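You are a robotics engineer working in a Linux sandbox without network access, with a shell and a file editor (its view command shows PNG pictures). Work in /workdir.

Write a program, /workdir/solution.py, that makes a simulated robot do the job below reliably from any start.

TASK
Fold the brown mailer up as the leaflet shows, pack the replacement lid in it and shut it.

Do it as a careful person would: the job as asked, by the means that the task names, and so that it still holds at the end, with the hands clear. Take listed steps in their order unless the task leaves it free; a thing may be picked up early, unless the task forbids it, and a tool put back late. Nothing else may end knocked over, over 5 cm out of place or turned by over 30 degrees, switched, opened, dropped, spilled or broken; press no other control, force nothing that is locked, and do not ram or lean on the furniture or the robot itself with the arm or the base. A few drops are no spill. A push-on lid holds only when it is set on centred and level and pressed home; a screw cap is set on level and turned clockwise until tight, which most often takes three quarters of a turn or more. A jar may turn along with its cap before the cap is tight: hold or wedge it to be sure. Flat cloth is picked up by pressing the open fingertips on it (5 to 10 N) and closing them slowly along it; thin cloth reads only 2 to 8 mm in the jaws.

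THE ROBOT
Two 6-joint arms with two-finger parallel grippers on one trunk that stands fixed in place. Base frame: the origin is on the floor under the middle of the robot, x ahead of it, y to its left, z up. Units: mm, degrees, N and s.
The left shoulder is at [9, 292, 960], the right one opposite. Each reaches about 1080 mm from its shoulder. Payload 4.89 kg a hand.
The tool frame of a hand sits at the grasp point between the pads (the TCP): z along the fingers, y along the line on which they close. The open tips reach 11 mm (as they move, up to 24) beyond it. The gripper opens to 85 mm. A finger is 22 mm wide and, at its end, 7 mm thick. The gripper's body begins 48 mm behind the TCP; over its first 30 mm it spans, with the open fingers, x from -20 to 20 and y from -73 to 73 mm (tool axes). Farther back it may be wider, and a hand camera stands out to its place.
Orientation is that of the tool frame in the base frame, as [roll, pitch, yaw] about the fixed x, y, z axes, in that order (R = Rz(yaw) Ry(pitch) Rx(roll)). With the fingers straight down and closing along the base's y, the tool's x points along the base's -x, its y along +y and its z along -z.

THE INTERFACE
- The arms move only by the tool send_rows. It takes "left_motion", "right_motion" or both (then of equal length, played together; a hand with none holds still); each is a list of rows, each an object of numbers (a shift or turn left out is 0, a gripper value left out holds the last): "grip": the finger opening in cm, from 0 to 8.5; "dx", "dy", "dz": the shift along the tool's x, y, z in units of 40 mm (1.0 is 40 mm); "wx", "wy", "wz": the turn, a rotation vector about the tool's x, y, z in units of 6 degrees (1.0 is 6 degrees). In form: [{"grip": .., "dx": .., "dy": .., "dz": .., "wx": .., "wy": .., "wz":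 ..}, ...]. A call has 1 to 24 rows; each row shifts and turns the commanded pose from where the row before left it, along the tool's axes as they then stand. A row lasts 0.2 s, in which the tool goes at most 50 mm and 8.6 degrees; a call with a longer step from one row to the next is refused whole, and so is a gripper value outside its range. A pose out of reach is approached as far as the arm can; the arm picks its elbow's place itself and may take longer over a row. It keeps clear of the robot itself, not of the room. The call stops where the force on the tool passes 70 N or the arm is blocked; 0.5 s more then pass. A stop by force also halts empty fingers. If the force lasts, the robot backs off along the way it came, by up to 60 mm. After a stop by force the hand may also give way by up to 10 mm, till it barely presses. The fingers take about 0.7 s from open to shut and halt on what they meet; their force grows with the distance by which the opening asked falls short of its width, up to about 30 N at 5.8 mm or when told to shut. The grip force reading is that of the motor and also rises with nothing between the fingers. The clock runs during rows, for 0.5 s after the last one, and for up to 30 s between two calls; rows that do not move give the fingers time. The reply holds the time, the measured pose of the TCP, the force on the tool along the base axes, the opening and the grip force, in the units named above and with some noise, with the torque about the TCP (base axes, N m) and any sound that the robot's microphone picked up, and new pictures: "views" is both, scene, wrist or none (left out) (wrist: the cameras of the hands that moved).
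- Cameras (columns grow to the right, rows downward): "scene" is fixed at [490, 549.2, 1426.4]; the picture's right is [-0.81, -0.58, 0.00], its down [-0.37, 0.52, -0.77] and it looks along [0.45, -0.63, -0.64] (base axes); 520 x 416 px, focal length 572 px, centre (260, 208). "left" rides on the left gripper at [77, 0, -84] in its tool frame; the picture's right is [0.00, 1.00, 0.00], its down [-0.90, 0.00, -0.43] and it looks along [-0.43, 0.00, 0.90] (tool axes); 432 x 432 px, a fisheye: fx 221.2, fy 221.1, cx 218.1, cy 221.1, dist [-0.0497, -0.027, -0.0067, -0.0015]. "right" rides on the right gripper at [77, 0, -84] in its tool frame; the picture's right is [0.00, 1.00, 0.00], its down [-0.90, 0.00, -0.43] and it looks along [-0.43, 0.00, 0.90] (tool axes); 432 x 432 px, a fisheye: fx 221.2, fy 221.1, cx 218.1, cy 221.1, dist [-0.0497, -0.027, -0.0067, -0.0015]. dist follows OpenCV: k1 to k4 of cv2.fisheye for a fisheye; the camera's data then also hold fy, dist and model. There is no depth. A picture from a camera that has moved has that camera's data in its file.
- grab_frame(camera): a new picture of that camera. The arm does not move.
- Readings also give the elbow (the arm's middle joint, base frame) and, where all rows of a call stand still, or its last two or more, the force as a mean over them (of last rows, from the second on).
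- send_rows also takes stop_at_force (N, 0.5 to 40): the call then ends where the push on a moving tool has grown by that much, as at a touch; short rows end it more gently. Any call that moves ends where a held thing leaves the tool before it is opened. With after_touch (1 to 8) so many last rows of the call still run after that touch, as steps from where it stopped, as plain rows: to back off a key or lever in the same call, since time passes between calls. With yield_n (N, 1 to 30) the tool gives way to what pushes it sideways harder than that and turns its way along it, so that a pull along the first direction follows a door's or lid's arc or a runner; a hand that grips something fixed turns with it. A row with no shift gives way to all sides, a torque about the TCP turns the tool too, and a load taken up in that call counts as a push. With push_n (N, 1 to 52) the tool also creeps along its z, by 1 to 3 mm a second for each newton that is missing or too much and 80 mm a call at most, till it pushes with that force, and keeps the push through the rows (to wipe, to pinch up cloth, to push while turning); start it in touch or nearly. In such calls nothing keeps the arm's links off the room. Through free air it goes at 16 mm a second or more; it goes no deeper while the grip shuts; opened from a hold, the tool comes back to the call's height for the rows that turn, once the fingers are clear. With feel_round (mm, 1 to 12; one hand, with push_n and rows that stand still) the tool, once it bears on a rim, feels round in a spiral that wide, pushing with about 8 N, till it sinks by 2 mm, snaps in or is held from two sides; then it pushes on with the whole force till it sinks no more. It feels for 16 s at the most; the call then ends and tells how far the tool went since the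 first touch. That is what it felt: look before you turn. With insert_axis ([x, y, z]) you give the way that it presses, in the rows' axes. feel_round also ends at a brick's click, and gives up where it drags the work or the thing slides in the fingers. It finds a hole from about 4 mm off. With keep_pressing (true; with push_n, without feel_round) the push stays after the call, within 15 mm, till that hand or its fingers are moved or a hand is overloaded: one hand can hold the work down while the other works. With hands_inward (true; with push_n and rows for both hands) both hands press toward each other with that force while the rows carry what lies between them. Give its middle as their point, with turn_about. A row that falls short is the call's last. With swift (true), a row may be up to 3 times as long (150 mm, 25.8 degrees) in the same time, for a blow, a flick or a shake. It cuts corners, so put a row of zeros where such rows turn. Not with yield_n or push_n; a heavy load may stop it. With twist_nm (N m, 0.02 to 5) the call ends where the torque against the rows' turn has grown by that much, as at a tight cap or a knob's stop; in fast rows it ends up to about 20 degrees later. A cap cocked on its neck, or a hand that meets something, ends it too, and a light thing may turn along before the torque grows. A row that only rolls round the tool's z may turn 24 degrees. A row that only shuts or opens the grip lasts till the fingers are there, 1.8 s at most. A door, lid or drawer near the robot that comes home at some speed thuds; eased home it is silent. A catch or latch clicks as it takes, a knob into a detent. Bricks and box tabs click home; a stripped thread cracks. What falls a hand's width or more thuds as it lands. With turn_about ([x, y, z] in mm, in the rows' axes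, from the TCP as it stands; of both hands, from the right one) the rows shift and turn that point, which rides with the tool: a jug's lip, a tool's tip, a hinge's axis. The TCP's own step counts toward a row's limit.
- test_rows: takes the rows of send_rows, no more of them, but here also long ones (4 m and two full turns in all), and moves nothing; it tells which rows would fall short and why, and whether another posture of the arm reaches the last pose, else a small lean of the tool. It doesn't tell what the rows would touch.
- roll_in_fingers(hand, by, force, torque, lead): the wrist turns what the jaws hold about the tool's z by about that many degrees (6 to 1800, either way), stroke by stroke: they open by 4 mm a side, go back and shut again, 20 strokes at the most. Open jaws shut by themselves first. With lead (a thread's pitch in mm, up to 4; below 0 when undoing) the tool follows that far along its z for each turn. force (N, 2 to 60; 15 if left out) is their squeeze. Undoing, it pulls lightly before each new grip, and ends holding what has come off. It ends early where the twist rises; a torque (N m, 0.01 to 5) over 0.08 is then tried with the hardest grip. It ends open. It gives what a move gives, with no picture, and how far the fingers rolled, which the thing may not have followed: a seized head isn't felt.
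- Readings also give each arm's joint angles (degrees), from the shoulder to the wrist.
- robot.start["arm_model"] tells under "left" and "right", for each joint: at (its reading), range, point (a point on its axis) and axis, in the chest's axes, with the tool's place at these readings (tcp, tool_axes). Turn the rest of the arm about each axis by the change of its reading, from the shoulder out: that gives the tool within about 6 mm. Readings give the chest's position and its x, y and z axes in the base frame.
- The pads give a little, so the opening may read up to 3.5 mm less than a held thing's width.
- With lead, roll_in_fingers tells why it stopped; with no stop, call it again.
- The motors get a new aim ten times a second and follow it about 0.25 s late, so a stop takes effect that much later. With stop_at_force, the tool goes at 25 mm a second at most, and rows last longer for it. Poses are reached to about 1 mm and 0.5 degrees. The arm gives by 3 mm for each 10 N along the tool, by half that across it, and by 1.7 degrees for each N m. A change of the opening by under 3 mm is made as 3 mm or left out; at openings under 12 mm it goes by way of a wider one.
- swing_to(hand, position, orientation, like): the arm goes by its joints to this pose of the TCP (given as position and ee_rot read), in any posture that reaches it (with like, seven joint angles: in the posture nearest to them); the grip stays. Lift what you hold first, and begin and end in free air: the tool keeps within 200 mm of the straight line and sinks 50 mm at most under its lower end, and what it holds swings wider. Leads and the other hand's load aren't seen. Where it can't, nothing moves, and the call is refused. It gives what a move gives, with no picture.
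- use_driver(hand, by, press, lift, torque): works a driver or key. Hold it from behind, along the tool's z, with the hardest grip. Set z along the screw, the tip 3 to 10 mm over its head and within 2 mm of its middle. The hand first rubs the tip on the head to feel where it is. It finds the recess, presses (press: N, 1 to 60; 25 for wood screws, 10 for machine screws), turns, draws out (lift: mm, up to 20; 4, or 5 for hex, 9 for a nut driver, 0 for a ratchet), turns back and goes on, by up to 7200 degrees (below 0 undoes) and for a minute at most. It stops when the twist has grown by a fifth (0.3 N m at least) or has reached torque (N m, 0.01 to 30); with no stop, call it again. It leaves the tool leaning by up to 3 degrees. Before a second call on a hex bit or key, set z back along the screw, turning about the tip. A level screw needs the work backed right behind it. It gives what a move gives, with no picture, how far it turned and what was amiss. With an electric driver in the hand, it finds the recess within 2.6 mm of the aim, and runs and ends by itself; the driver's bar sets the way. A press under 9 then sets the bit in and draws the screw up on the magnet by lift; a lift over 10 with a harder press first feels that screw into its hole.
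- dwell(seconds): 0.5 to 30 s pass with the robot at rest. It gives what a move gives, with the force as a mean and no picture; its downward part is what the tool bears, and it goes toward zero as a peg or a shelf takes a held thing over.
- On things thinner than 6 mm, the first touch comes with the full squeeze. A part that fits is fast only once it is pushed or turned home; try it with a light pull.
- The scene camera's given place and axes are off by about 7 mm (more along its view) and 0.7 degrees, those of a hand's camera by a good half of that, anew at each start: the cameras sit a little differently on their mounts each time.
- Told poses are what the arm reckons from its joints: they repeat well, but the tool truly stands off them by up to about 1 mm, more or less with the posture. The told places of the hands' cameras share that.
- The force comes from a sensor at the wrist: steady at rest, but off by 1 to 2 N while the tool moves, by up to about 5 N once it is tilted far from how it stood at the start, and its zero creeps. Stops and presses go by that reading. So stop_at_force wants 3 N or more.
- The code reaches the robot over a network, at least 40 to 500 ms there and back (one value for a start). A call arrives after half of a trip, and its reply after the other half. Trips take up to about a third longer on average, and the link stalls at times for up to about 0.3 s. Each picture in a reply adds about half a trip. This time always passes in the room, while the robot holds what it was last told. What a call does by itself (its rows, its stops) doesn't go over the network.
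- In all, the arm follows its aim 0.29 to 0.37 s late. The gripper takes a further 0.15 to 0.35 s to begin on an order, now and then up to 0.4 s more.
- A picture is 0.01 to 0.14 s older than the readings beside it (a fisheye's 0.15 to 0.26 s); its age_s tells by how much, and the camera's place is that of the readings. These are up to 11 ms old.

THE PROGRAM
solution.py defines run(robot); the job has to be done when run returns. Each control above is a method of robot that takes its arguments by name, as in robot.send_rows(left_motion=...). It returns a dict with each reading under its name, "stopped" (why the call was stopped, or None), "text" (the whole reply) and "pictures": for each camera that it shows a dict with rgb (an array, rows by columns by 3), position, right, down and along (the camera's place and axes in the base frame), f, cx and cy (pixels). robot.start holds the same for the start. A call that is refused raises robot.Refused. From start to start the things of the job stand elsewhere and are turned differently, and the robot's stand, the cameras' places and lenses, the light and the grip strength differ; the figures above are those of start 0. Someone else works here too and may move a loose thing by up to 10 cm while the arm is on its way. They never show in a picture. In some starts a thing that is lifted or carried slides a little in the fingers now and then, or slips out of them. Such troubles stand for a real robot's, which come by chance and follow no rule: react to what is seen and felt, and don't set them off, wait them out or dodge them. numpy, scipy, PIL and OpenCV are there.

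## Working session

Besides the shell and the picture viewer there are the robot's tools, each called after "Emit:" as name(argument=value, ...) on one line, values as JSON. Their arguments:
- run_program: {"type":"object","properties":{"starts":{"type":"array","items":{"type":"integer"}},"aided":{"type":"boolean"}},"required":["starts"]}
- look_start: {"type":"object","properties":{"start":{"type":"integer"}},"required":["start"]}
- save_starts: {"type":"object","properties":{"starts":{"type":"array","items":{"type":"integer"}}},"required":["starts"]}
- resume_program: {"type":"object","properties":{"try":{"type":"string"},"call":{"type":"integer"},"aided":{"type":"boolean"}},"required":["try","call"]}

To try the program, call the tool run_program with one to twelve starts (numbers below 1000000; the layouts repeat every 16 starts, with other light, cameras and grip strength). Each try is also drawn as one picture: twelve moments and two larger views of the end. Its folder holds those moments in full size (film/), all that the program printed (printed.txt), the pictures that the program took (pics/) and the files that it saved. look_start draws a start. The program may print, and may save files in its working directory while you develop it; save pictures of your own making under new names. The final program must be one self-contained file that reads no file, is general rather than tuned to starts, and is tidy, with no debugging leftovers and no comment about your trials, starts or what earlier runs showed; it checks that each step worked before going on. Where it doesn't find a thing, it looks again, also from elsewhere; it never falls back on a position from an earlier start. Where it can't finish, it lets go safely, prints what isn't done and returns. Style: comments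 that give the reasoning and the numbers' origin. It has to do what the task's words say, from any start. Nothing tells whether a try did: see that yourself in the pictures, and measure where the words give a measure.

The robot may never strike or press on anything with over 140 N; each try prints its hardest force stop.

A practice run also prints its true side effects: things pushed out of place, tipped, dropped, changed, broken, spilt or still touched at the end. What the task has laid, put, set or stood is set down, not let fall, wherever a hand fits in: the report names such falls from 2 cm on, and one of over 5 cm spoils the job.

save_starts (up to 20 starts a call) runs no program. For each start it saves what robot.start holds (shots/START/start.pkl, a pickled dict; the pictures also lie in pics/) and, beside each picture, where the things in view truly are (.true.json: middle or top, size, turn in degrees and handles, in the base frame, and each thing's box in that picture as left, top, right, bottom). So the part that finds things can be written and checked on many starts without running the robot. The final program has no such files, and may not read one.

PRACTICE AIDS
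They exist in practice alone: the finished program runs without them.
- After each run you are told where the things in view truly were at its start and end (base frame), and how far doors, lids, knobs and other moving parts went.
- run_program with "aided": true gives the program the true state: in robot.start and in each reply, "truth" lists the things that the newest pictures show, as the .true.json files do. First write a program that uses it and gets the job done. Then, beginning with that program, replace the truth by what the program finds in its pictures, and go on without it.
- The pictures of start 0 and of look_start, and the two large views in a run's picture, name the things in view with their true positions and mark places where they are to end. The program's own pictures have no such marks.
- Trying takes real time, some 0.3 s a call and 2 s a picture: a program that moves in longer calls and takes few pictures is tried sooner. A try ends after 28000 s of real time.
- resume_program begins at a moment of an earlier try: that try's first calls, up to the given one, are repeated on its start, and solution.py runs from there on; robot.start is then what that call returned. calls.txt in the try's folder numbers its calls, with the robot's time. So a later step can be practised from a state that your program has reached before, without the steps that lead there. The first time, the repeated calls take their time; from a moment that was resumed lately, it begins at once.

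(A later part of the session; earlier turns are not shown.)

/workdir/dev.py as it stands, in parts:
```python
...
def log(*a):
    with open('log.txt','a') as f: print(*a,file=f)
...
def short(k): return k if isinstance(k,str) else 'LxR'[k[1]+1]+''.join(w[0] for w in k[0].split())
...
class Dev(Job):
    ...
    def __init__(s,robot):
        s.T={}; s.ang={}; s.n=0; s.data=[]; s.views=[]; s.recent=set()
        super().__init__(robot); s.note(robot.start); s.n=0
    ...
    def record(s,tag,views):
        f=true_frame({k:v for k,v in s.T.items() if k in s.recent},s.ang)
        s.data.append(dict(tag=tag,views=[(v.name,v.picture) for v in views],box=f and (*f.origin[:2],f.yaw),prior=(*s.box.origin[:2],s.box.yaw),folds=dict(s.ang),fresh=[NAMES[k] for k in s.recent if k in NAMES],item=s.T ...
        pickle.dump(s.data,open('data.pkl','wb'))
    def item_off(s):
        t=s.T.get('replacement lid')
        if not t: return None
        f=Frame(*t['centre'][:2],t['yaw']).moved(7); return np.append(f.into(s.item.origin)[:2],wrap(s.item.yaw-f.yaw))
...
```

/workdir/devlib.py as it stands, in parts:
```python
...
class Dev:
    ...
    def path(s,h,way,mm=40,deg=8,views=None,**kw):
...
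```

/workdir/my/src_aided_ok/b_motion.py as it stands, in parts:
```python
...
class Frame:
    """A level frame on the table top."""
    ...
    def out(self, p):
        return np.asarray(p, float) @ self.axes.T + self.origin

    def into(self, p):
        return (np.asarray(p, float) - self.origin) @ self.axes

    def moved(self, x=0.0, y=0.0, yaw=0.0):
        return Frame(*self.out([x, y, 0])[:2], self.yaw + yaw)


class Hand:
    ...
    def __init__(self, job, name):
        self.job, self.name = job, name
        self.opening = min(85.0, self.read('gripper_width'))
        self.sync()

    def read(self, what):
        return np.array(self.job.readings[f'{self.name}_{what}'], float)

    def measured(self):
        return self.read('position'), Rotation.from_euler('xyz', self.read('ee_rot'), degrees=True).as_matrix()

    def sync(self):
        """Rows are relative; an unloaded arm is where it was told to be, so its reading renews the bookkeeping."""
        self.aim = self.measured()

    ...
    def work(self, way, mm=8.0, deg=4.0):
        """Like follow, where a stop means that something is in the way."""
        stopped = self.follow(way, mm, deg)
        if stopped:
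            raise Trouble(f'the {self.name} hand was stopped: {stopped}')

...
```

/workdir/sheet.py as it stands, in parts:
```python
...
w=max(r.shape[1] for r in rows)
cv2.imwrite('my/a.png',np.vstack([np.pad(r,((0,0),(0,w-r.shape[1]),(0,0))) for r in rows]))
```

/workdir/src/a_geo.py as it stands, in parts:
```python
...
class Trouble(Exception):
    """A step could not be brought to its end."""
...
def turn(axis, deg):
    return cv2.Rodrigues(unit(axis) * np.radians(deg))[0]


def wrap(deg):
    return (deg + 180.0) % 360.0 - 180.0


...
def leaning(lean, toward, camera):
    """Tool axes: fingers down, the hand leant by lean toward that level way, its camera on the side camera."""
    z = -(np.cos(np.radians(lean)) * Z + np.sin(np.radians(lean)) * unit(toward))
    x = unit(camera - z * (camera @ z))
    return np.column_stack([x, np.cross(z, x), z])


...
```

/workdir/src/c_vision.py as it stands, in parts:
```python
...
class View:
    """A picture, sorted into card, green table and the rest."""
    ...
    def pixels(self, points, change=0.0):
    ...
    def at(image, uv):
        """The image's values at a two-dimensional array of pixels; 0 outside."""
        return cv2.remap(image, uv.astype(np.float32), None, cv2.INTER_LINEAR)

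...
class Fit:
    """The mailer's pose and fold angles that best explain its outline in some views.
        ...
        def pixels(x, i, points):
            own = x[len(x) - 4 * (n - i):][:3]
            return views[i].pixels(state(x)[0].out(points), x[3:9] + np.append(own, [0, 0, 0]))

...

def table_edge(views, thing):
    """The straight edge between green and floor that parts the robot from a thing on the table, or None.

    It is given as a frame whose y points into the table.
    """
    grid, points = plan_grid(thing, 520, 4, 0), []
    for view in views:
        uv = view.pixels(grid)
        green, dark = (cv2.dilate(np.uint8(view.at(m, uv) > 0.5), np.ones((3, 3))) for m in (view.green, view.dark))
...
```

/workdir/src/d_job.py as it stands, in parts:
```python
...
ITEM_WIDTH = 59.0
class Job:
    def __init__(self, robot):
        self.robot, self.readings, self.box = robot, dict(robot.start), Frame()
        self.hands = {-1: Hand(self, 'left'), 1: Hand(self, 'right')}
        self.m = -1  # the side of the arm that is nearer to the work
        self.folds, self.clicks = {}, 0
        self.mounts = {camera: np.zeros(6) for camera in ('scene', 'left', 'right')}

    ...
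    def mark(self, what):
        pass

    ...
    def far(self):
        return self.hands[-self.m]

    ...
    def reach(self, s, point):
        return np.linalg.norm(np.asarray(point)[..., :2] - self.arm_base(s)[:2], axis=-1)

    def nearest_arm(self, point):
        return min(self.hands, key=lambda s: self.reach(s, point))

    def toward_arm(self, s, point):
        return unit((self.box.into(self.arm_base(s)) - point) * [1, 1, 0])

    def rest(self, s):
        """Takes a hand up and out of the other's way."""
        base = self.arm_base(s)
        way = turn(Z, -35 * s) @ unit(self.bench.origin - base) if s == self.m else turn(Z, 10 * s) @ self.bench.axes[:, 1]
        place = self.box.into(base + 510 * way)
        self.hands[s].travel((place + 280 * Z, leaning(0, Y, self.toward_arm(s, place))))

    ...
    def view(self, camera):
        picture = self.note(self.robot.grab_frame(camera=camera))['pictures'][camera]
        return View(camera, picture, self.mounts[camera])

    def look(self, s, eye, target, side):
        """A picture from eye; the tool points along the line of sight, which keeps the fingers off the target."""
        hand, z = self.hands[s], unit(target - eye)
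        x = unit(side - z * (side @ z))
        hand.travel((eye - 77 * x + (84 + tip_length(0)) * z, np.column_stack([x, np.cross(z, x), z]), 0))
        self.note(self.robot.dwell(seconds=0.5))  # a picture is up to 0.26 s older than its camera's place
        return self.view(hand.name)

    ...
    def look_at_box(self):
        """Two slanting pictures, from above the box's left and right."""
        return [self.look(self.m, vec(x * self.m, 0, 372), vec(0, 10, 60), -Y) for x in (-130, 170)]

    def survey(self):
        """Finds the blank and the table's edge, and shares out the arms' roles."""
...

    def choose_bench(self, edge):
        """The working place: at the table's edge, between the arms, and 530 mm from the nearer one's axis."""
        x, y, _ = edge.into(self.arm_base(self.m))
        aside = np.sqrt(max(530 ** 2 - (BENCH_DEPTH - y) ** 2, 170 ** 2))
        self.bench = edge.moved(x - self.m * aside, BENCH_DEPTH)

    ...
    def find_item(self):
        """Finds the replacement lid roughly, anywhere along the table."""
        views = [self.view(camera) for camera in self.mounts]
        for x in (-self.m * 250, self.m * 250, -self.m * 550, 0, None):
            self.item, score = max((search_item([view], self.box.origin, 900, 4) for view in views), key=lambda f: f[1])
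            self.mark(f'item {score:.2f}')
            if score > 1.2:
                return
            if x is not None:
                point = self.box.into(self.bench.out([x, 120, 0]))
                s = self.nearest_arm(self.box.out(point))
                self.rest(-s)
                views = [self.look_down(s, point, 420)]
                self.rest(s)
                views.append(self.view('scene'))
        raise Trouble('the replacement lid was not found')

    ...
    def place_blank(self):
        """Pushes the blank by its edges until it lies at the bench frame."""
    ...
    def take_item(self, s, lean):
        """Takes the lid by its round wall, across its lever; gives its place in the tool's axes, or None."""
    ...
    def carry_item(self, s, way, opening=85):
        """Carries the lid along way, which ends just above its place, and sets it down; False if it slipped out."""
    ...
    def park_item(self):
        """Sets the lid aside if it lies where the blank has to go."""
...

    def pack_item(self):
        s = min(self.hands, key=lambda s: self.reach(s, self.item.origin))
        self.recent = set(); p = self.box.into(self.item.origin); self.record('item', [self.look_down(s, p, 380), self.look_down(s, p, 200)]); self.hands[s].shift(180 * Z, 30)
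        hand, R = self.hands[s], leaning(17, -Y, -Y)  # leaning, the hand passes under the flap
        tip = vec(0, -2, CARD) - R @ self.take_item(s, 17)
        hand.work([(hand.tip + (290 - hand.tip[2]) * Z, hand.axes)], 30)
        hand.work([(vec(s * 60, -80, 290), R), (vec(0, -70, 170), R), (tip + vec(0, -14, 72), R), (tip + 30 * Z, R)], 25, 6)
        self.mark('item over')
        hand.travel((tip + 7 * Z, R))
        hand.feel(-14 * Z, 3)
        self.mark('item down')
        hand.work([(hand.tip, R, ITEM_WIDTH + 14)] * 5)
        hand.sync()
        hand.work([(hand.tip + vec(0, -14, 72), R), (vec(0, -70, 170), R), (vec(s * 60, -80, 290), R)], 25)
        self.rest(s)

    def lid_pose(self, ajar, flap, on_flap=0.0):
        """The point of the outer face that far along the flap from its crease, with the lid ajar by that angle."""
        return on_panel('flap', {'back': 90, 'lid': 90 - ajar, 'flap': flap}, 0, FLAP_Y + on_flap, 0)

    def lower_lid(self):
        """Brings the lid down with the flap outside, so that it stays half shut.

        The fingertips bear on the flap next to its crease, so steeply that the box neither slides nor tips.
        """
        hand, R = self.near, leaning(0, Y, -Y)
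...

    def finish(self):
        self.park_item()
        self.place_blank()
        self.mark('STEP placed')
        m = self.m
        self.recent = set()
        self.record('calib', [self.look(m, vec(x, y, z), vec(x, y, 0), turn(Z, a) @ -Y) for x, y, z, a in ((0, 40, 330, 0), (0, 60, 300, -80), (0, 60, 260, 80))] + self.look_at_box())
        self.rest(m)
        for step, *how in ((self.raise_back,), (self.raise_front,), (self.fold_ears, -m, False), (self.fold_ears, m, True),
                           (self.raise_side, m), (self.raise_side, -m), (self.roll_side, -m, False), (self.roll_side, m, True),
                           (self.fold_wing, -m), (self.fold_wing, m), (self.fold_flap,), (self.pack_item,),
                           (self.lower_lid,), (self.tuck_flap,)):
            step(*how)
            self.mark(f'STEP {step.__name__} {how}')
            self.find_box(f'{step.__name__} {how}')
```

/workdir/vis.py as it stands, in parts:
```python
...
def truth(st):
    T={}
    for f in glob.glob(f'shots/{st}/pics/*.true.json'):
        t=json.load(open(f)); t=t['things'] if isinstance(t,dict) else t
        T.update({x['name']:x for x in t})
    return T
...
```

```bash
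cd /workdir
python - <<'E'
s=open('/workdir/src/b_motion.py').read()
s=s.replace("""        self.opening = min(85.0, self.read('gripper_width'))
""","""        self.opening = min(85.0, self.read('gripper_width'))
        self.error = np.zeros(3)  # by how much this arm's told places differ from the other's
""")
s=s.replace("""        return self.read('position'), Rotation.from_euler('xyz', self.read('ee_rot'), degrees=True).as_matrix()""",
"""        return self.read('position') - self.error, Rotation.from_euler('xyz', self.read('ee_rot'), degrees=True).as_matrix()""")
open('/workdir/src/b_motion.py','w').write(s)

s=open('/workdir/src/d_job.py').read()
s=s.replace("""        return View(camera, picture, self.mounts[camera])
""","""        error = self.far.error if camera == self.far.name else 0
        return View(camera, {**picture, 'position': picture['position'] - error}, self.mounts[camera])
""")
s=s.replace("""    def choose_bench(self""",'''    def match_arms(self):
        """Each arm reckons its place 1 to 3 mm wrong; the far one learns the difference from its own view of the blank."""
        self.find_box({})
        s, target = -self.m, vec(0, 20, 0)
        toward = self.toward_arm(s, target)
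        aside = toward * np.clip(self.reach(s, self.box.origin) - 740, 0, 200)
        fit = Fit([self.look(s, target + aside + height * Z, target, turn(Z, turned) @ toward)
                   for height, turned in ((330, 0), (300, -70), (260, 70))], self.box, calibrate=True)
        self.mark(f'survey far {fit.match:.2f} {fit.box.origin - self.box.origin} {fit.mount}')
        if fit.match > 0.6 and np.linalg.norm(fit.box.origin - self.box.origin) < 7:
            self.far.error, self.mounts[self.far.name] = fit.box.origin - self.box.origin, fit.mount
            self.far.sync()
        self.rest(s)

    def find_box(self, aims):
        """Measures the box's pose and folds; True if these have come to aims, {fold: (angle, tolerance)}."""
        views, known = self.look_at_box(), {**self.aims, **aims}
        if known.get('lid', [0])[0] > 80:  # only from behind does a lid that is slightly ajar show in the outline
            views.append(self.look(self.m, vec(self.m * 40, 160, 235), vec(self.m * 40, 90, 0), self.m * X))
        self.rest(self.m)
        fits = []
        for share in (1, 0.65, 0.3, 0):  # the step may have worked in part, or not at all
            folds = {name: share * angle + (1 - share) * self.aims.get(name, [0])[0] for name, (angle, _) in known.items()}
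            fits.append(Fit(views, self.box, folds, {name: tolerance / 2 for name, (_, tolerance) in known.items()}))
        fits[0].match += 0.03
        self.fits = fits; self.seen = views
        fit = max(fits, key=lambda f: f.match)
        if fit.match < 0.6:
            raise Trouble('the box is not seen as it should be')
        self.box, self.folds = fit.box, fit.folds
        return all(abs(fit.folds[name] - angle) < tolerance for name, (angle, tolerance) in aims.items())

    def choose_bench(self''')
s=s.replace("""        self.folds, self.clicks = {}, 0
""","""        self.aims, self.folds, self.clicks = {}, {}, 0
""")
s=s.replace("            if score > 1.2:\n                return\n","            if score > 1.0:\n                return\n")
a=s.index("    def pack_item(self"); b=s.index("    def lid_pose(")
s=s[:a]+'''    def pack_item(self):
        for _ in range(5):
            self.find_item()
            s = self.nearest_arm(self.item.origin)
            hand, R = self.hands[s], leaning(17, -Y, -Y)  # leaning, the hand passes under the flap
            held = self.take_item(s, 17)
            if held is None:
                self.rest(s)
                continue
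            # It is carried low, and over the table all the way; it comes in from the side, in front of the wing.
            (x, y, z), place = hand.tip, vec(0, -2, CARD) - R @ held
            beside = np.sign(x) * 165
            way = [(vec(x, y, z + 14), hand.axes), (vec(np.sign(x) * max(abs(x), 200), y, z + 14), hand.axes)]
            way += [(place + by, R) for by in ((beside, -40, 11), (beside, -43, 70), (0, -43, 70), (0, -8, 68), (0, 0, 45), (0, 0, 12))]
            kept = self.carry_item(s, way, ITEM_WIDTH + 14)
            hand.work([(hand.tip + vec(0, -60, 130), hand.axes)], 25)
            self.rest(s)
            view = self.look(self.m, vec(0, -25, 372), vec(0, 0, 0), -Y)
            self.rest(self.m)
            self.mark(f'item in box {item_in_box(view, self.box)}')
            if kept and item_in_box(view, self.box) > 0.7:
                return
        raise Trouble('the replacement lid could not be put in the box')

'''+s[b:]
a=s.index("    def finish(self")
s=s[:a]+'''    # ------------------------------------------------------------ the whole

    def plan(self):
        """The leaflet's steps: (what, method, arguments, {fold: (angle that it should leave, tolerance)})."""
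        m = self.m

        def sides(part, angle, tolerance, which=(-1, 1)):
            return {(part, s): (angle, tolerance) for s in which}

        def ears(s, wall):
            return {**sides('front ear', 89, 25, [s]), **sides('back ear', 89, 25, [s]), 'front': wall, 'back': wall}

        def rolled(s):
            return {('outer', s): (90, 5), ('top', s): (95, 8), ('inner', s): (85, 8), 'front': (89.5, 4), 'back': (89.5, 4)}

        return [
            ('raising the back wall', self.raise_back, [],
             {'back': (88, 12), 'lid': (-9, 16), 'flap': (3, 20), **sides('back ear', -22, 25)}),
            ('raising the front wall', self.raise_front, [], {'front': (88, 12), **sides('front ear', -22, 25)}),
            ('folding the first ears in', self.fold_ears, [-m, False], ears(-m, (81, 16))),
            ('folding the other ears in', self.fold_ears, [m, True], ears(m, (89, 8))),
            *[('raising a side wall', self.raise_side, [s], sides('outer', 46, 14, [s])) for s in (m, -m)],
            *[('rolling a side wall in', self.roll_side, [s, s == m], rolled(s)) for s in (-m, m)],
            *[('folding a wing', self.fold_wing, [s], sides('wing', 95, 16, [s])) for s in (-m, m)],
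            ('folding the tuck flap', self.fold_flap, [], {'lid': (-5, 16), 'flap': (54, 16)}),
            ('packing the replacement lid', self.pack_item, [], {}),
            ('lowering the lid', self.lower_lid, [], {'lid': (45, 14), 'flap': (66, 20)}),
            ('tucking the flap in', self.tuck_flap, [], {'lid': (91, 6), 'flap': (88, 20)}),
        ]

    def finish(self):
        self.survey()
        self.park_item()
        self.place_blank()
        self.match_arms()
        self.fold(0)

    def fold(self, first):
        for k, (what, step, how, aims) in enumerate(self.plan()):
            if k >= first:
                step(*how)
                if not self.find_box(aims):
                    self.mark('CHECK FAILED')
                self.done(k, what)
            self.aims.update(aims)
'''
open('/workdir/src/d_job.py','w').write(s)
s=open('/workdir/src/c_vision.py').read()
s=s.replace('''def table_edge(views''','''def item_in_box(view, box):
    """The largest share of a disc of the lid's size inside the box that looks pale."""
    inside = np.mgrid[-75:76:2, -50:51:2, 22:23].T[0]
    disc = np.linalg.norm(np.mgrid[-24:25:2, -24:25:2], axis=0) <= 24
    return cv2.filter2D(view.at(view.pale, view.pixels(box.out(inside))), -1, disc / disc.sum())[12:-12, 12:-12].max()


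def table_edge(views''')
open('/workdir/src/c_vision.py','w').write(s)
s=open('/workdir/dev.py').read()
s=s.replace("    def item_off(s):",'''    def find_box(s,aims):
        s.recent=set(); prior=s.box
        try: return super().find_box(aims)
        finally:
            s.record('box',s.seen); s.data[-1].update(prior=(*prior.origin[:2],prior.yaw),aims=aims,known=dict(s.aims)); pickle.dump(s.data,open('data.pkl','wb'))
    def done(s,k,what):
        d=s.data[-1]; f=Frame(*d['box']) if d['box'] else None
        new=s.plan()[k][3]
        log('#%d DONE %d %s | m %s | err %s | bench %s |'%(s.n,k,what[:22],' '.join('%.2f'%f.match for f in s.fits),f and np.append(f.into(s.box.origin)[:2],wrap(s.box.yaw-f.yaw)),np.append(s.bench.into(s.box.origin)[:2],wrap(s.box.yaw-s.bench.yaw))),
            ' '.join('%s=%.0f(%s)'%(short(n),s.folds[n],'%.0f'%s.ang[n] if n in d['fresh'] else '?') for n in new))
        s.state(k+1)
    def state(s,k):
        s.states[s.n]=dict(k=k,box=(*s.box.origin[:2],s.box.yaw),bench=(*s.bench.origin[:2],s.bench.yaw),item=(*s.item.origin[:2],s.item.yaw),m=s.m,mounts=dict(s.mounts),error=s.far.error,folds=dict(s.folds))
        pickle.dump(s.states,open('states.pkl','wb'))
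    def match_arms(s):
        super().match_arms(); log('#%d READY bench'%s.n,s.bench.origin,s.bench.yaw); s.state(0)
    def restore(s,run,n):
        d=pickle.load(open(f'/workdir/runs/{run}/states.pkl','rb'))[n]
        s.box,s.bench,s.item=(Frame(*d[k]) for k in('box','bench','item')); s.m=d['m']; s.mounts=d['mounts']; s.far.error=d['error']; s.folds=d['folds']; s.far.sync(); s.n=n
        return d['k']
    def item_off(s):''')
s=s.replace("s.data=[];","s.data=[]; s.states={};")
open('/workdir/dev.py','w').write(s)
E
cat > solution.py <<'E'
import sys; sys.path.insert(0,'/workdir')
from dev import *
def run(robot):
    j=Dev(robot); j.quiet=('flat 1','push from','item close 1'); j.only=('survey','item ','flat','CHECK','trouble')
    try: j.finish()
    except Trouble as e:
        log('TROUBLE',e); j.mark('trouble')
E
python -c "import dev"
```

```text
(no output)
```

Emit:
run_program(starts=[2,4], aided=true)

```text
start 2: the program ran to its end; ended at 1564 s after 781 calls; force stops 0; side effects: none; picture: runs/064_start2/film.png
truly, at the start (base frame, mm): brown mailer middle [704.0, 99.0, 741.0], turned -82.0 degrees; replacement lid middle [779.0, -208.0, 756.0], turned -92.0 degrees; brown mailer inside top [708.0, 100.0, 743.0], turned -82.0 degrees; brown mailer right inner wall middle [730.0, -86.0, 741.0], turned to 0.0 degrees (shut 90.0, open 0.0); brown mailer left inner wall middle [678.0, 284.0, 741.0], turned to 0.0 degrees (shut 90.0, open 0.0); brown mailer left wall top middle [682.0, 253.0, 741.0], turned to 0.0 degrees (shut 90.0, open 0.0); brown mailer right wall top middle [726.0, -54.0, 741.0], turned to 0.0 degrees (shut 90.0, open 0.0); brown mailer left front ear middle [604.0, 201.0, 741.0], turned to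 -0.0 degrees (shut 90.0, open 0.0); brown mailer left outer wall middle [687.0, 221.0, 741.0], turned to -0.0 degrees (shut 90.0, open 0.0); brown mailer right front ear middle [637.0, -26.0, 741.0], turned to -0.0 degrees (shut 90.0, open 0.0); brown mailer right outer wall middle [721.0, -22.0, 741.0], turned to -0.0 degrees (shut 90.0, open 0.0); brown mailer left back ear middle [771.0, 225.0, 741.0], turned to 0.0 degrees (shut 90.0, open 0.0); brown mailer right back ear middle [803.0, -3.0, 741.0], turned to 0.0 degrees (shut 90.0, open 0.0); brown mailer front wall middle [619.0, 87.0, 741.0], turned to 0.0 degrees (shut 90.0, open 0.0); brown mailer left lid wing middle [858.0, 225.0, 741.0], turned to 0.0 degrees (shut 90.0, open 0.0); brown mailer back wall middle [789.0, 111.0, 741.0], turned to -0.0 degrees (shut 90.0, open 0.0)
truly, at the end (base frame, mm): brown mailer left wall top middle [659.0, 326.0, 799.0], turned to 93.3 degrees (shut 90.0, open 0.0); brown mailer left outer wall middle [659.0, 329.0, 771.0], turned to 89.5 degrees (shut 90.0, open 0.0); brown mailer left inner wall middle [659.0, 322.0, 771.0], turned to 86.0 degrees (shut 90.0, open 0.0); brown mailer left lid wing middle [659.0, 316.0, 776.0], turned to 93.1 degrees (shut 90.0, open 0.0); brown mailer lid middle [659.0, 236.0, 797.0], turned to 91.5 degrees (shut 90.0, open 0.0); brown mailer front wall middle [602.0, 236.0, 770.0], turned to 89.4 degrees (shut 90.0, open 0.0)
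truly, parts that move: brown mailer right inner wall turns from 90 (shut) to 0 (open) degrees: 0 at the start, 0 to 109 on the way, 89.3 at the end; brown mailer left inner wall turns from 90 (shut) to 0 (open) degrees: 0 at the start, 0 to 109 on the way, 86 at the end; brown mailer left wall top turns from 90 (shut) to 0 (open) degrees: 0 at the start, 0 to 99.1 on the way, 93.3 at the end; brown mailer right wall top turns from 90 (shut) to 0 (open) degrees: 0 at the start, 0 to 98.4 on the way, 90 at the end; brown mailer left front ear turns from 90 (shut) to 0 (open) degrees: -0 at the start, -39.6 to 153.6 on the way, 89.5 at the end; brown mailer left outer wall turns from 90 (shut) to 0 (open) degrees: -0 at the start, -0 to 90.4 on the way, 89.5 at the end; brown mailer right front ear turns from 90 (shut) to 0 (open) degrees: -0 at the start, -39.6 to 149.6 on the way, 89.5 at the end; brown mailer right outer wall turns from 90 (shut) to 0 (open) degrees: -0 at the start, -0 to 90.5 on the way, 89.5 at the end

start 4: the program ran to its end; ended at 435 s after 240 calls; force stops 0; side effects: none; picture: runs/064_start4/film.png
truly, at the start (base frame, mm): brown mailer middle [565.0, 548.0, 741.0], turned -54.0 degrees; brown mailer inside top [568.0, 551.0, 743.0], turned -54.0 degrees; brown mailer left front ear middle [430.0, 592.0, 741.0], turned to -0.0 degrees (shut 90.0, open 0.0); brown mailer left outer wall middle [494.0, 648.0, 741.0], turned to -0.0 degrees (shut 90.0, open 0.0); brown mailer left wall top middle [475.0, 674.0, 741.0], turned to 0.0 degrees (shut 90.0, open 0.0); brown mailer front wall middle [496.0, 499.0, 741.0], turned to 0.0 degrees (shut 90.0, open 0.0); brown mailer left inner wall middle [456.0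, 700.0, 741.0], turned to 0.0 degrees (shut 90.0, open 0.0); brown mailer left back ear middle [567.0, 691.0, 741.0], turned to 0.0 degrees (shut 90.0, open 0.0); brown mailer back wall middle [635.0, 598.0, 741.0], turned to -0.0 degrees (shut 90.0, open 0.0); brown mailer right front ear middle [564.0, 406.0, 741.0], turned to -0.0 degrees (shut 90.0, open 0.0); brown mailer right outer wall middle [636.0, 449.0, 741.0], turned to -0.0 degrees (shut 90.0, open 0.0); brown mailer left lid wing middle [643.0, 731.0, 741.0], turned to 0.0 degrees (shut 90.0, open 0.0); brown mailer right wall top middle [655.0, 422.0, 741.0], turned to 0.0 degrees (shut 90.0, open 0.0); brown mailer right back ear middle [700.0, 504.0, 741.0], turned to 0.0 degrees (shut 90.0, open 0.0); brown mailer lid middle [703.0, 647.0, 741.0], turned to -0.0 degrees (shut 90.0, open 0.0); brown mailer right inner wall middle [674.0, 396.0, 741.0], turned to 0.0 degrees (shut 90.0, open 0.0)
truly, at the end (base frame, mm): brown mailer middle [573.0, 315.0, 741.0], turned -44.0 degrees; replacement lid middle [940.0, 296.0, 756.0], turned -168.0 degrees; brown mailer inside top [576.0, 318.0, 743.0], turned -44.0 degrees; brown mailer right lid wing middle [696.0, 294.0, 854.0], turned to 0.0 degrees (shut 90.0, open 0.0); brown mailer tuck flap middle [633.0, 376.0, 932.0], turned to 3.7 degrees (shut 90.0, open 0.0); brown mailer left lid wing middle [548.0, 438.0, 854.0], turned to 0.0 degrees (shut 90.0, open 0.0); brown mailer right front ear middle [606.0, 189.0, 769.0], turned to -28.4 degrees (shut 90.0, open 0.0); brown mailer lid middle [622.0, 366.0, 853.0], turned to -8.6 degrees (shut 90.0, open 0.0); brown mailer front wall middle [534.0, 275.0, 770.0], turned to 91.0 degrees (shut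 90.0, open 0.0); brown mailer right wall top middle [684.0, 207.0, 742.0], turned to -0.0 degrees (shut 90.0, open 0.0); brown mailer right outer wall middle [661.0, 230.0, 742.0], turned to 0.0 degrees (shut 90.0, open 0.0); brown mailer right inner wall middle [707.0, 185.0, 742.0], turned to -0.0 degrees (shut 90.0, open 0.0); brown mailer right back ear middle [701.0, 285.0, 769.0], turned to -23.2 degrees (shut 90.0, open 0.0); brown mailer left back ear middle [539.0, 442.0, 769.0], turned to -23.2 degrees (shut 90.0, open 0.0); brown mailer back wall middle [613.0, 357.0, 771.0], turned to 86.9 degrees (shut 90.0, open 0.0); brown mailer left inner wall middle [439.0, 445.0, 742.0], turned to -0.0 degrees (shut 90.0, open 0.0)
truly, parts that move: brown mailer left front ear turns from 90 (shut) to 0 (open) degrees: -0 at the start, -54.1 to -0 on the way, -28.4 at the end; brown mailer left outer wall turns from 90 (shut) to 0 (open) degrees: -0 at the start, -0 to 0.1 on the way, 0.1 at the end; brown mailer left wall top turns from 90 (shut) to 0 (open) degrees: 0 at the start, 0 to 0 on the way, -0 at the end; brown mailer front wall turns from 90 (shut) to 0 (open) degrees: 0 at the start, 0 to 153.5 on the way, 91 at the end; brown mailer left inner wall turns from 90 (shut) to 0 (open) degrees: 0 at the start, 0 to 0 on the way, -0 at the end; brown mailer left back ear turns from 90 (shut) to 0 (open) degrees: 0 at the start, -47.8 to 0 on the way, -23.2 at the end; brown mailer back wall turns from 90 (shut) to 0 (open) degrees: -0 at the start, -0 to 151.8 on the way, 86.9 at the end; brown mailer right front ear turns from 90 (shut) to 0 (open) degrees: -0 at the start, -54.1 to -0 on the way, -28.4 at the end
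```

```bash
cd /workdir; ./logs 2 220
```

```text
/workdir/runs/064_start2/
#21 survey 1.35 0.84 [ 0.3  2.2 -0.6 -0.  -0.1 -0.1]
#30 item 1.76
   find_item off [-1.9 10.7 -8. ] at [462.8 166. ]
#105 survey far 0.85 [2.5 0.5 0. ] [ 0.4 -3.4  2.9  0.   0.1  0.2]
#107 READY bench [623.7 248.7 740. ] -90.12930610198171
#192 DONE 0 raising the back wall | m 0.92 0.87 0.51 0.51 | err [ 1.  -2.6 -0.1] | bench [12.7  0.1  1.7] | back=88(88) lid=-11(-12) flap=3(4) Lbe=-26(-25) Rbe=-26(-25)
#230 DONE 1 raising the front wall | m 0.89 0.86 0.73 0.73 | err [ 1.2 -2.7 -0. ] | bench [12.   0.6  2. ] | front=89(89) Lfe=-19(-19) Rfe=-19(-19)
#281 DONE 2 folding the first ears | m 0.93 0.88 0.87 0.83 | err [ 1.2 -2.6 -0.1] | bench [11.9  0.1  1.3] | Rfe=88(89) Rbe=94(92) front=82(82) back=77(77)
#349 DONE 3 folding the other ears | m 0.97 0.94 0.92 0.88 | err [ 1.  -2.9 -0. ] | bench [10.8 -2.1  0.3] | Lfe=87(91) Lbe=92(91) front=86(85) back=89(89)
#385 DONE 4 raising a side wall | m 0.98 0.95 0.95 0.95 | err [ 0.9 -2.6  0. ] | bench [10.3 -1.7 -0.1] | Lo=46(46)
#421 DONE 5 raising a side wall | m 0.94 0.91 0.91 0.91 | err [ 0.9 -2.9 -0.2] | bench [10.5 -2.2  0.1] | Ro=51(49)
   TEXT heard: click, click
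#480 DONE 6 rolling a side wall in | m 0.93 0.91 0.72 0.74 | err [ 1.6 -2.8 -0.1] | bench [11.4 -1.8  0.2] | Ro=90(90) Rt=95(92) Ri=85(87) front=88(87) back=88(89)
   TEXT heard: click, click
#544 DONE 7 rolling a side wall in | m 0.89 0.86 0.77 0.70 | err [ 0.8 -3.6 -0. ] | bench [12.3 -2.8 -0.1] | Lo=89(90) Lt=95(94) Li=85(86) front=90(89) back=88(89)
#584 DONE 8 folding a wing | m 0.91 0.83 0.83 0.77 | err [ 1.  -2.8  0. ] | bench [12.8 -2.6  0.2] | Rw=96(97)
#625 DONE 9 folding a wing | m 0.90 0.83 0.82 0.80 | err [ 1.5 -3.1  0.1] | bench [12.9 -3.4 -0. ] | Lw=97(93)
#670 DONE 10 folding the tuck flap | m 0.95 0.92 0.85 0.74 | err [ 1.1 -3.   0.1] | bench [13.7 31.9  0. ] | lid=-3(-4) flap=51(53)
#673 item 1.26
   find_item off [25.7  9.7 32. ] at [489.4 165. ]
   measure_item True off [ 2.2 -4.1 -8. ]
#691 item gripped 58.8
#694 item carried True
#704 item in box 1.0
#715 DONE 11 packing the replacemen | m 0.95 0.92 0.92 0.92 | err [ 1.3 -3.6  0.1] | bench [13.9 31.2  0. ] | 
#735 DONE 12 lowering the lid | m 0.94 0.91 0.62 0.62 | err [ 0.9 -2.6  0. ] | bench [14.4 32.8  0.2] | lid=44(44) flap=65(65)
#781 DONE 13 tucking the flap in | m 0.85 0.84 0.77 0.64 | err [ 1.1 -4.1  0. ] | bench [14.1 30.8 -0.2] | lid=90(92) flap=81(88)
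/workdir/runs/064_start4/
#13 survey 1.39 0.85 [-0.1 -0.2  0.9 -0.1 -0.2 -0.1]
#21 item 1.34
   find_item off [ -8.   12.8 108. ] at [212.2 162.7]
   measure_item True off [-2.3  1.4  8. ]
#32 item gripped 58.9
#34 item carried True
#44 item 1.24
   find_item off [  7.7 -10.7 -52. ] at [248.7 239.3]
#102 survey far 0.90 [-0.   2.8  0. ] [-2.4 -0.7 -0.5 -0.2 -0.2  0.2]
#106 READY bench [577.6 306.2 740. ] -44.67660832540291
#195 DONE 0 raising the back wall | m 0.98 0.69 0.55 0.55 | err [2.2 1.1 0. ] | bench [-7.6  3.3 -0.1] | back=87(87) lid=-9(-9) flap=4(4) Lbe=-23(-23) Rbe=-24(-23)
#236 DONE 1 raising the front wall | m 0.96 0.93 0.74 0.74 | err [2.1 0.9 0.1] | bench [-7.6  4.2  0.5] | front=91(91) Lfe=-27(-28) Rfe=-28(-28)
   STOP stopped in row 10 (right hand): the arm was blocked; the commanded pose is now the measured one
   TEXT right hand out of reach, approached as far as the arm can: row 10 (row 10: joint 3 at its end (1 is at the shoulder); short by 8.0 mm and 0.0 degrees)
TROUBLE the right hand was stopped: stopped in row 10 (right hand): the arm was blocked; the commanded pose is now the measured one
#240 trouble: off [-2.2 -1. ] -0.1 | Lbe=-23 Rbe=-23 Rfe=-28 back=87 flap=4 front=91 lid=-9 | l F[-1  1  1] w0.0 r F[0 0 1] w0.0
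```

```bash
cd /workdir && cat fake.py chk.py kin.py; cat > t1.py <<'E'
from vis import *
out=[];L={}
for st in range(16):
    S=pickle.load(open(f'shots/{st}/start.pkl','rb')); T=truth(st); m=T['brown mailer']; f=Frame(*m['centre'][:2],m['yaw'])
    V=[View(*kv) for kv in S['pictures'].items()]
    e=table_edge(V,f.out([*MIDDLE,0]))
    x,y,_=e.into([60,420,0]); b=e.moved(x+np.sqrt(max(530**2-(35-y)**2,170**2)),35); L[st]=(*b.origin[:2],b.yaw)
    if b.yaw<-60: continue
    g=np.mgrid[-600:700:4.0,700:-200:-4.0].transpose(2,1,0)
    P=b.out(np.dstack([g,np.zeros(g.shape[:2])])); v=V[0]
    im=(v.at(v.rgb,v.pixels(P))*1.5).clip(0,255).astype(np.uint8)
    for x in range(-600,700,100): cv2.line(im,((x+600)//4,170),((x+600)//4,190),(255,255,0) if x else (255,0,0))
    cv2.putText(im,str(st),(4,14),0,.5,(255,0,0)); out.append(im)
pickle.dump(L,open('my/benches.pkl','wb')); print({k:np.round(v).tolist() for k,v in L.items()})
cv2.imwrite('my/a.png',np.vstack([np.hstack(out[i:i+4]) for i in (0,4)])[...,::-1])
E
python t1.py
```

```text
# kinematic dry run: reports the worst margins between marks
from chk import *
import pickle
def panelpts(k,folds):
    o=np.array(PANELS[k][3],float); P=np.vstack([o+t*(np.roll(o,-1,0)-o) for t in(0,.25,.5,.75)]); Q,t=placed(k,folds)
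    return np.column_stack([P,np.full(len(P),1.5)])@Q.T+t
class Fake:
    def __init__(s,k):
        s.start=pickle.load(open('shots/%d/start.pkl'%k,'rb')); s.job=None; s.M={}; s.k=0
        s.P={h:[np.array(s.start[h+'_position'],float),Rotation.from_euler('xyz',s.start[h+'_ee_rot'],degrees=True).as_matrix(),85.] for h in('left','right')}
        s.q7={}
    def reply(s,stopped=None):
        r={'stopped':stopped,'text':''}
        for h,(p,R,w) in s.P.items():
            r[h+'_position']=p.copy(); r[h+'_ee_rot']=Rotation.from_matrix(R).as_euler('xyz',degrees=True); r[h+'_gripper_width']=max(w,9 if p[2]<820 else 3); r[h+'_ft_force']=[0,0,0]
        return r
    def dwell(s,seconds): return s.reply()
    def note(s,k,v,h):
        j=s.job; p,R,w=s.P[h]
        if v<s.M.get(k,(1e9,))[0]: s.M[k]=(v,np.round(j.box.into(p+R[:,2]*tip_length(w))).astype(int))
    def check(s,h):
        j=s.job; p,R,w=s.P[h]; A=kin.ik(h,p,R); o='left' if h=='right' else 'right'; n=h[0]+':'
        if A is None or 'caps' not in A: return s.note(n+'reach',-99 if A is None else 816-A['L'],h)
        s.note(n+'far',816-A['L']+15,h); s.note(n+'near',A['L']-140,h); s.note(n+'q7',175-abs(A['q7'])+15,h)
        if j.bench.yaw>-60: s.note(n+'wall',wallB(A),h)
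        for a,b,r,nm in A['caps']:
            if nm not in('fing','link','cam'):
                for q in(a,b,(a+b)/2):
                    q=j.bench.into(q); s.note(n+'table',np.hypot(max(0,-35-q[1]),q[2])-r,h)
        if s.panels and j.folds:
            PP=j.box.out(np.vstack([panelpts(k,j.folds) for k in PANELS]))
            for a,b,r,nm in A['caps']:
                if nm not in('fing','link','cam','w3'):
                    u=b-a; k=np.clip((PP-a)@u/(u@u),0,1)[:,None]
                    s.note(n+nm+'/card',np.linalg.norm(PP-a-k*u,axis=1).min()-r,h)
        B=kin.ik(o,*s.P[o][:2])
        if B and 'caps' in B: c=armclear(A,B); s.note(n+'arms %s.%s'%c[1:],c[0],h)
        tip=j.box.into(p+R[:,2]*tip_length(w)); Rb=j.box.axes.T@R
        po,Ro,wo=s.P[o]
        if np.linalg.norm(po-p)<300:
            s.note(n+'hands',cKDTree(allpts(po+Ro[:,2]*tip_length(wo),Ro,round(wo))).query(allpts(p+R[:,2]*tip_length(w),R,round(w))[::3],distance_upper_bound=100)[0].min(),h)
        if tip[2]<280 and s.panels:
            for g,part,nm in gaps(tip,Rb,round(w),j.folds)[:6]:
                s.note(n+part+'-'+nm,g*3,h)
    panels=True
    def send_rows(s,left_motion=None,right_motion=None,**o):
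        for h,rows in(('left',left_motion),('right',right_motion)):
            if not rows: continue
            if 'stop_at_force' in o: rows=rows[:max(1,len(rows)//2)]
            for i,r in enumerate(rows):
                p,R,w=s.P[h]; d=np.array([r.get(k,0) for k in('dx','dy','dz')])*40
                s.P[h]=[p+R@d,R@Rotation.from_rotvec(np.radians([6*r.get(k,0) for k in('wx','wy','wz')])).as_matrix(),r.get('grip',w/10)*10]
                if np.linalg.norm(d)>12 or i%3==0 or i==len(rows)-1: s.check(h)
        return s.reply('touch' if 'stop_at_force' in o else None)
class Dry(Job):
    limit=25
    def __init__(s,st,folds={}):
        r=Fake(0 if st=='A' else 3); super().__init__(r); r.job=s; s.box=s.bench=STANDS[st]; s.folds=dict(folds); s.st=st
        r.panels=False; s.rest(1); s.rest(-1); r.M={}; r.panels=True
    def mark(s,what):
        M=s.robot.M; s.robot.M={}
        print(s.st,what,'::',' '.join('%s=%.0f%s'%(k,v/(3 if '-' in k else 1),str(p).replace('  ',' ')) for k,(v,p) in sorted(M.items(),key=lambda kv:kv[1][0])[:7] if v<s.limit))
    def find_box(s,*a): pass
    def find_item(s,*a): pass
# offline checks: reach, arm-arm, gripper vs panels
import kin
from dev import *
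STANDS={'A':Frame(625,250,-90),'B':stand((600,500))}
def boxpts(x0,x1,y0,y1,b0,b1,st=4):
    g=np.array(np.meshgrid(steps(x0,x1,st),steps(y0,y1,st),steps(b0,b1,st))).reshape(3,-1).T
    m=(g[:,0]==x0)|(g[:,0]==x1)|(g[:,1]==y0)|(g[:,1]==y1)|(g[:,2]==b0)|(g[:,2]==b1)
    return g[m]*[1,1,-1]
def cloud(w):
    """gripper surface points in tool axes from the tips; dict part->points"""
    t=tip_length(w); out={}
    f=[]
    for b in np.arange(0,39,1.5):
        th=np.interp(b,[0,5,8,38],[6.5,7,13,13])
        for sy in(-1,1):
            for x in np.linspace(-11,11,9):
                for y in np.linspace(0,th,5): f.append([x,sy*(w/2+y),-b])
    out['fing']=np.array(f); f=[]
    for b in np.arange(39,t+100,3):
        hw=np.interp(b,[38,48,t+68,t+80,t+100],[w/2+13,w/2+30,65+w/10,65,43])
        for sy in(-1,1):
            for x in np.linspace(-19.5,19.5,7)*min(1,.6+(b-39)/30):
                for y in np.linspace(w/2 if b<t+52 else 0,hw,9): f.append([x,sy*y,-b])
    out['link']=np.array(f)
    a=np.radians(np.arange(0,360,10)); out['body']=np.array([[40*np.cos(q),42*np.sin(q),-b] for q in a for b in np.arange(t+80,t+200,6)])
    out['box']=boxpts(-58,-30,-17,17,t+85,t+130,6); out['cam']=boxpts(40,100,-15,15,t+80,t+115,6)
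    return out
def gaps(tip,R,w,folds,skip=()):
    res=[]
    for part,P in cloud(w).items():
        W=tip+P@R.T
        for n,p in PANELS.items():
            if n in skip: continue
            Q,t=placed(n,folds); L=(W-t)@Q
            d=depth_in(p[3],L[:,:2]); dz=np.abs(L[:,2]-1.5)-1.5
            g=np.where((d>0)&(dz<0),-np.minimum(d,3),np.hypot(np.maximum(-d,0),np.maximum(dz,0))).min()
            res.append((g,part,short(n)))
    return sorted(res)
def arm(st,s,tip,R,w=0,box=None):
    b=STANDS[st] if box is None else STANDS[st].moved(*box); Rw=b.axes@R
    return kin.ik('left' if s<0 else 'right',b.out(tip)-Rw[:,2]*tip_length(w),Rw)
def wallB(A):
    return min(min((a-vec(790,90,0))@unit([-1,1,0]),(b-vec(790,90,0))@unit([-1,1,0]))+60-r for a,b,r,n in A['caps'])
def show(tag,s,tip,R,w=0,folds=None,other=None,skip=(),box=None):
    o='%-14s %s '%(tag,np.round(tip).astype(int))
    for st in 'AB':
        A=arm(st,s,tip,R,w,box)
        if A is None or 'caps' not in A: o+='| %s FAR %s '%(st,A and round(A['L'])); continue
        o+='| %s%s L%d q7 %d low %d'%(st,'' if A['ok'] else '!',A['L'],A['q7'],kin.low(A)[0])
        if st=='B' and s>0: o+=' wall %d'%wallB(A)
        if other is not None:
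            Bq=arm(st,-s,*other,box=box)
            if Bq and 'caps' in Bq: c=kin.clear(A,Bq); o+=' cl %d %s/%s'%c
        o+=' '
    if folds is not None: o+='| '+' '.join('%s-%s %.0f'%(p,n,g) for g,p,n in gaps(tip,R,w,folds,skip)[:3])
    print(o)
def az(a,s=1): return vec(s*np.cos(np.radians(a)),np.sin(np.radians(a)),0)
from scipy.spatial import cKDTree
import functools
cloud=functools.lru_cache(None)(cloud)
def allpts(tip,R,w): return tip+np.vstack(list(cloud(w).values()))[::2]@R.T
def armclear(A,B):
    hand=('link','fing','cam','w3')
    return min((kin.segd(a,b,c,d)-r-q,n,m) for a,b,r,n in A['caps'] for c,d,q,m in B['caps'] if not(n in hand[:3] and m in hand) and not (m in hand[:3] and n in hand))
def score(s,tip,R,w,folds,other,skip=(),tree=None,stands='AB',box=None):
    """dict of margins (mm-like)"""
    m={}
    for st in stands:
        A=arm(st,s,tip,R,w,box)
        if A is None or 'caps' not in A: return {'reach'+st:-99}
        m['far'+st]=(810-A['L'])/2; m['near'+st]=(A['L']-155)/2; m['q7'+st]=(165-abs(A['q7'])); m['low'+st]=kin.low(A)[0]
        if st=='B': m['wall']=wallB(A)/2
        if other is not None:
            Bq=arm(st,-s,*other,box=box); c=armclear(A,Bq); m['arms%s %s/%s'%(st,c[1],c[2])]=c[0]/2
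    if other is not None:
        tree=tree or cKDTree(allpts(*other)); m['hands']=tree.query(allpts(tip,R,w),distance_upper_bound=120)[0].min()/2
    if folds is not None:
        for g,p,n in gaps(tip,R,w,folds):
            if n in skip and p=='fing': continue
            m[p+'-'+n]=g*1.5; break
    return m
def worst(m,n=3): return ' '.join('%s=%.0f'%(k,v) for k,v in sorted(m.items(),key=lambda kv:kv[1])[:n])
import numpy as np
from devlib import *
SG={'left':1,'right':-1}
def ik(h,p,R):
    """points of the arm for the start branch; returns dict or None"""
    s=SG[h]; B=np.array([60,420*s,960.]); z=R[:,2]; W=p-242*z
    d=W-B; r=np.hypot(d[0],d[1])
    if r<140: return None
    az=np.arctan2(d[1],d[0])+s*np.arcsin(134/r)
    f=np.array([np.cos(az),np.sin(az),0]); lat=np.array([-f[1],f[0],0]); inb=-s*lat
    a5=np.cross(z,lat); n=np.linalg.norm(a5)
    if n<0.2: return None
    a5/=n            # wrist-2 axis, pointing from wrist 1 to wrist 2
    W2=W-100*a5; W1=W2-127*inb
    q=W1-B; x=q@f; y=q[2]; L=np.hypot(x,y)
    if L>816.5 or L<40: return dict(ok=False,L=L)
    flex=np.arccos(np.clip((L*L-425**2-392.2**2)/(2*425*392.2),-1,1))
    el=np.arctan2(y,x)+np.arctan2(392.2*np.sin(flex),425+392.2*np.cos(flex))
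    E=B+425*(np.cos(el)*f+np.array([0,0,np.sin(el)]))
    q2=90-np.degrees(el); q7=np.degrees(np.arctan2(R[:,1]@a5,-(R[:,0]@a5)))*-s
    caps=[(B+138*inb,E+138*inb,58,'upper'),(E+150*inb,E-40*inb,58,'elbow'),(E+7*inb,W1,45,'fore'),(W1-20*inb,W2,45,'w1'),(W2-20*a5,W,45,'w2'),(W-20*z,p-100*z,42,'w3'),
      (p-68*z+45*R[:,1],p-68*z-45*R[:,1],25,'link'),(p-60*z,p+10*z,15,'fing'),(p-97*z,p-97*z+80*R[:,0],22,'cam')]
    return dict(ok=np.degrees(flex)<=164 and -95<=q2<=112,L=L,flex=np.degrees(flex),q1=-s*np.degrees(az),q2=q2,q7=q7,caps=caps,E=E+138*inb,W=W,W1=W1)
def segd(a,b,c,d):
    t=np.linspace(0,1,13)[:,None]; P=a+(b-a)*t; u=d-c
    k=np.clip((P-c)@u/(u@u),0,1)[:,None]
    return np.linalg.norm(P-c-k*u,axis=1).min()
def clear(A,B):
    return min((segd(a,b,c,d)-r-q,n,m) for a,b,r,n in A['caps'] for c,d,q,m in B['caps'])
def low(A): return min((min(a[2],b[2])-r-740,n) for a,b,r,n in A['caps'] if n not in('fing',))
if __name__=='__main__':
    import pickle
    for k in (0,3,5):
        s=pickle.load(open('shots/%d/start.pkl'%k,'rb'))
        for h in SG:
            a=ik(h,np.array(s[h+'_position']),rpy(s[h+'_ee_rot']))
            print(h,s[h+'_joint angles'],s[h+'_elbow'],'|',np.array([a['q1'],a['q2'],a['flex'],a['q7']]),a['E'])
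{0: [622.0, 255.0, -89.0], 1: [622.0, 246.0, -90.0], 2: [632.0, 245.0, -91.0], 3: [587.0, 364.0, -45.0], 4: [578.0, 308.0, -45.0], 5: [588.0, 369.0, -45.0], 6: [621.0, 251.0, -90.0], 7: [587.0, 361.0, -45.0], 8: [579.0, 312.0, -45.0], 9: [578.0, 310.0, -45.0], 10: [637.0, 249.0, -90.0], 11: [625.0, 252.0, -90.0], 12: [620.0, 253.0, -90.0], 13: [576.0, 300.0, -45.0], 14: [578.0, 308.0, -45.0], 15: [626.0, 249.0, -90.0]}
```

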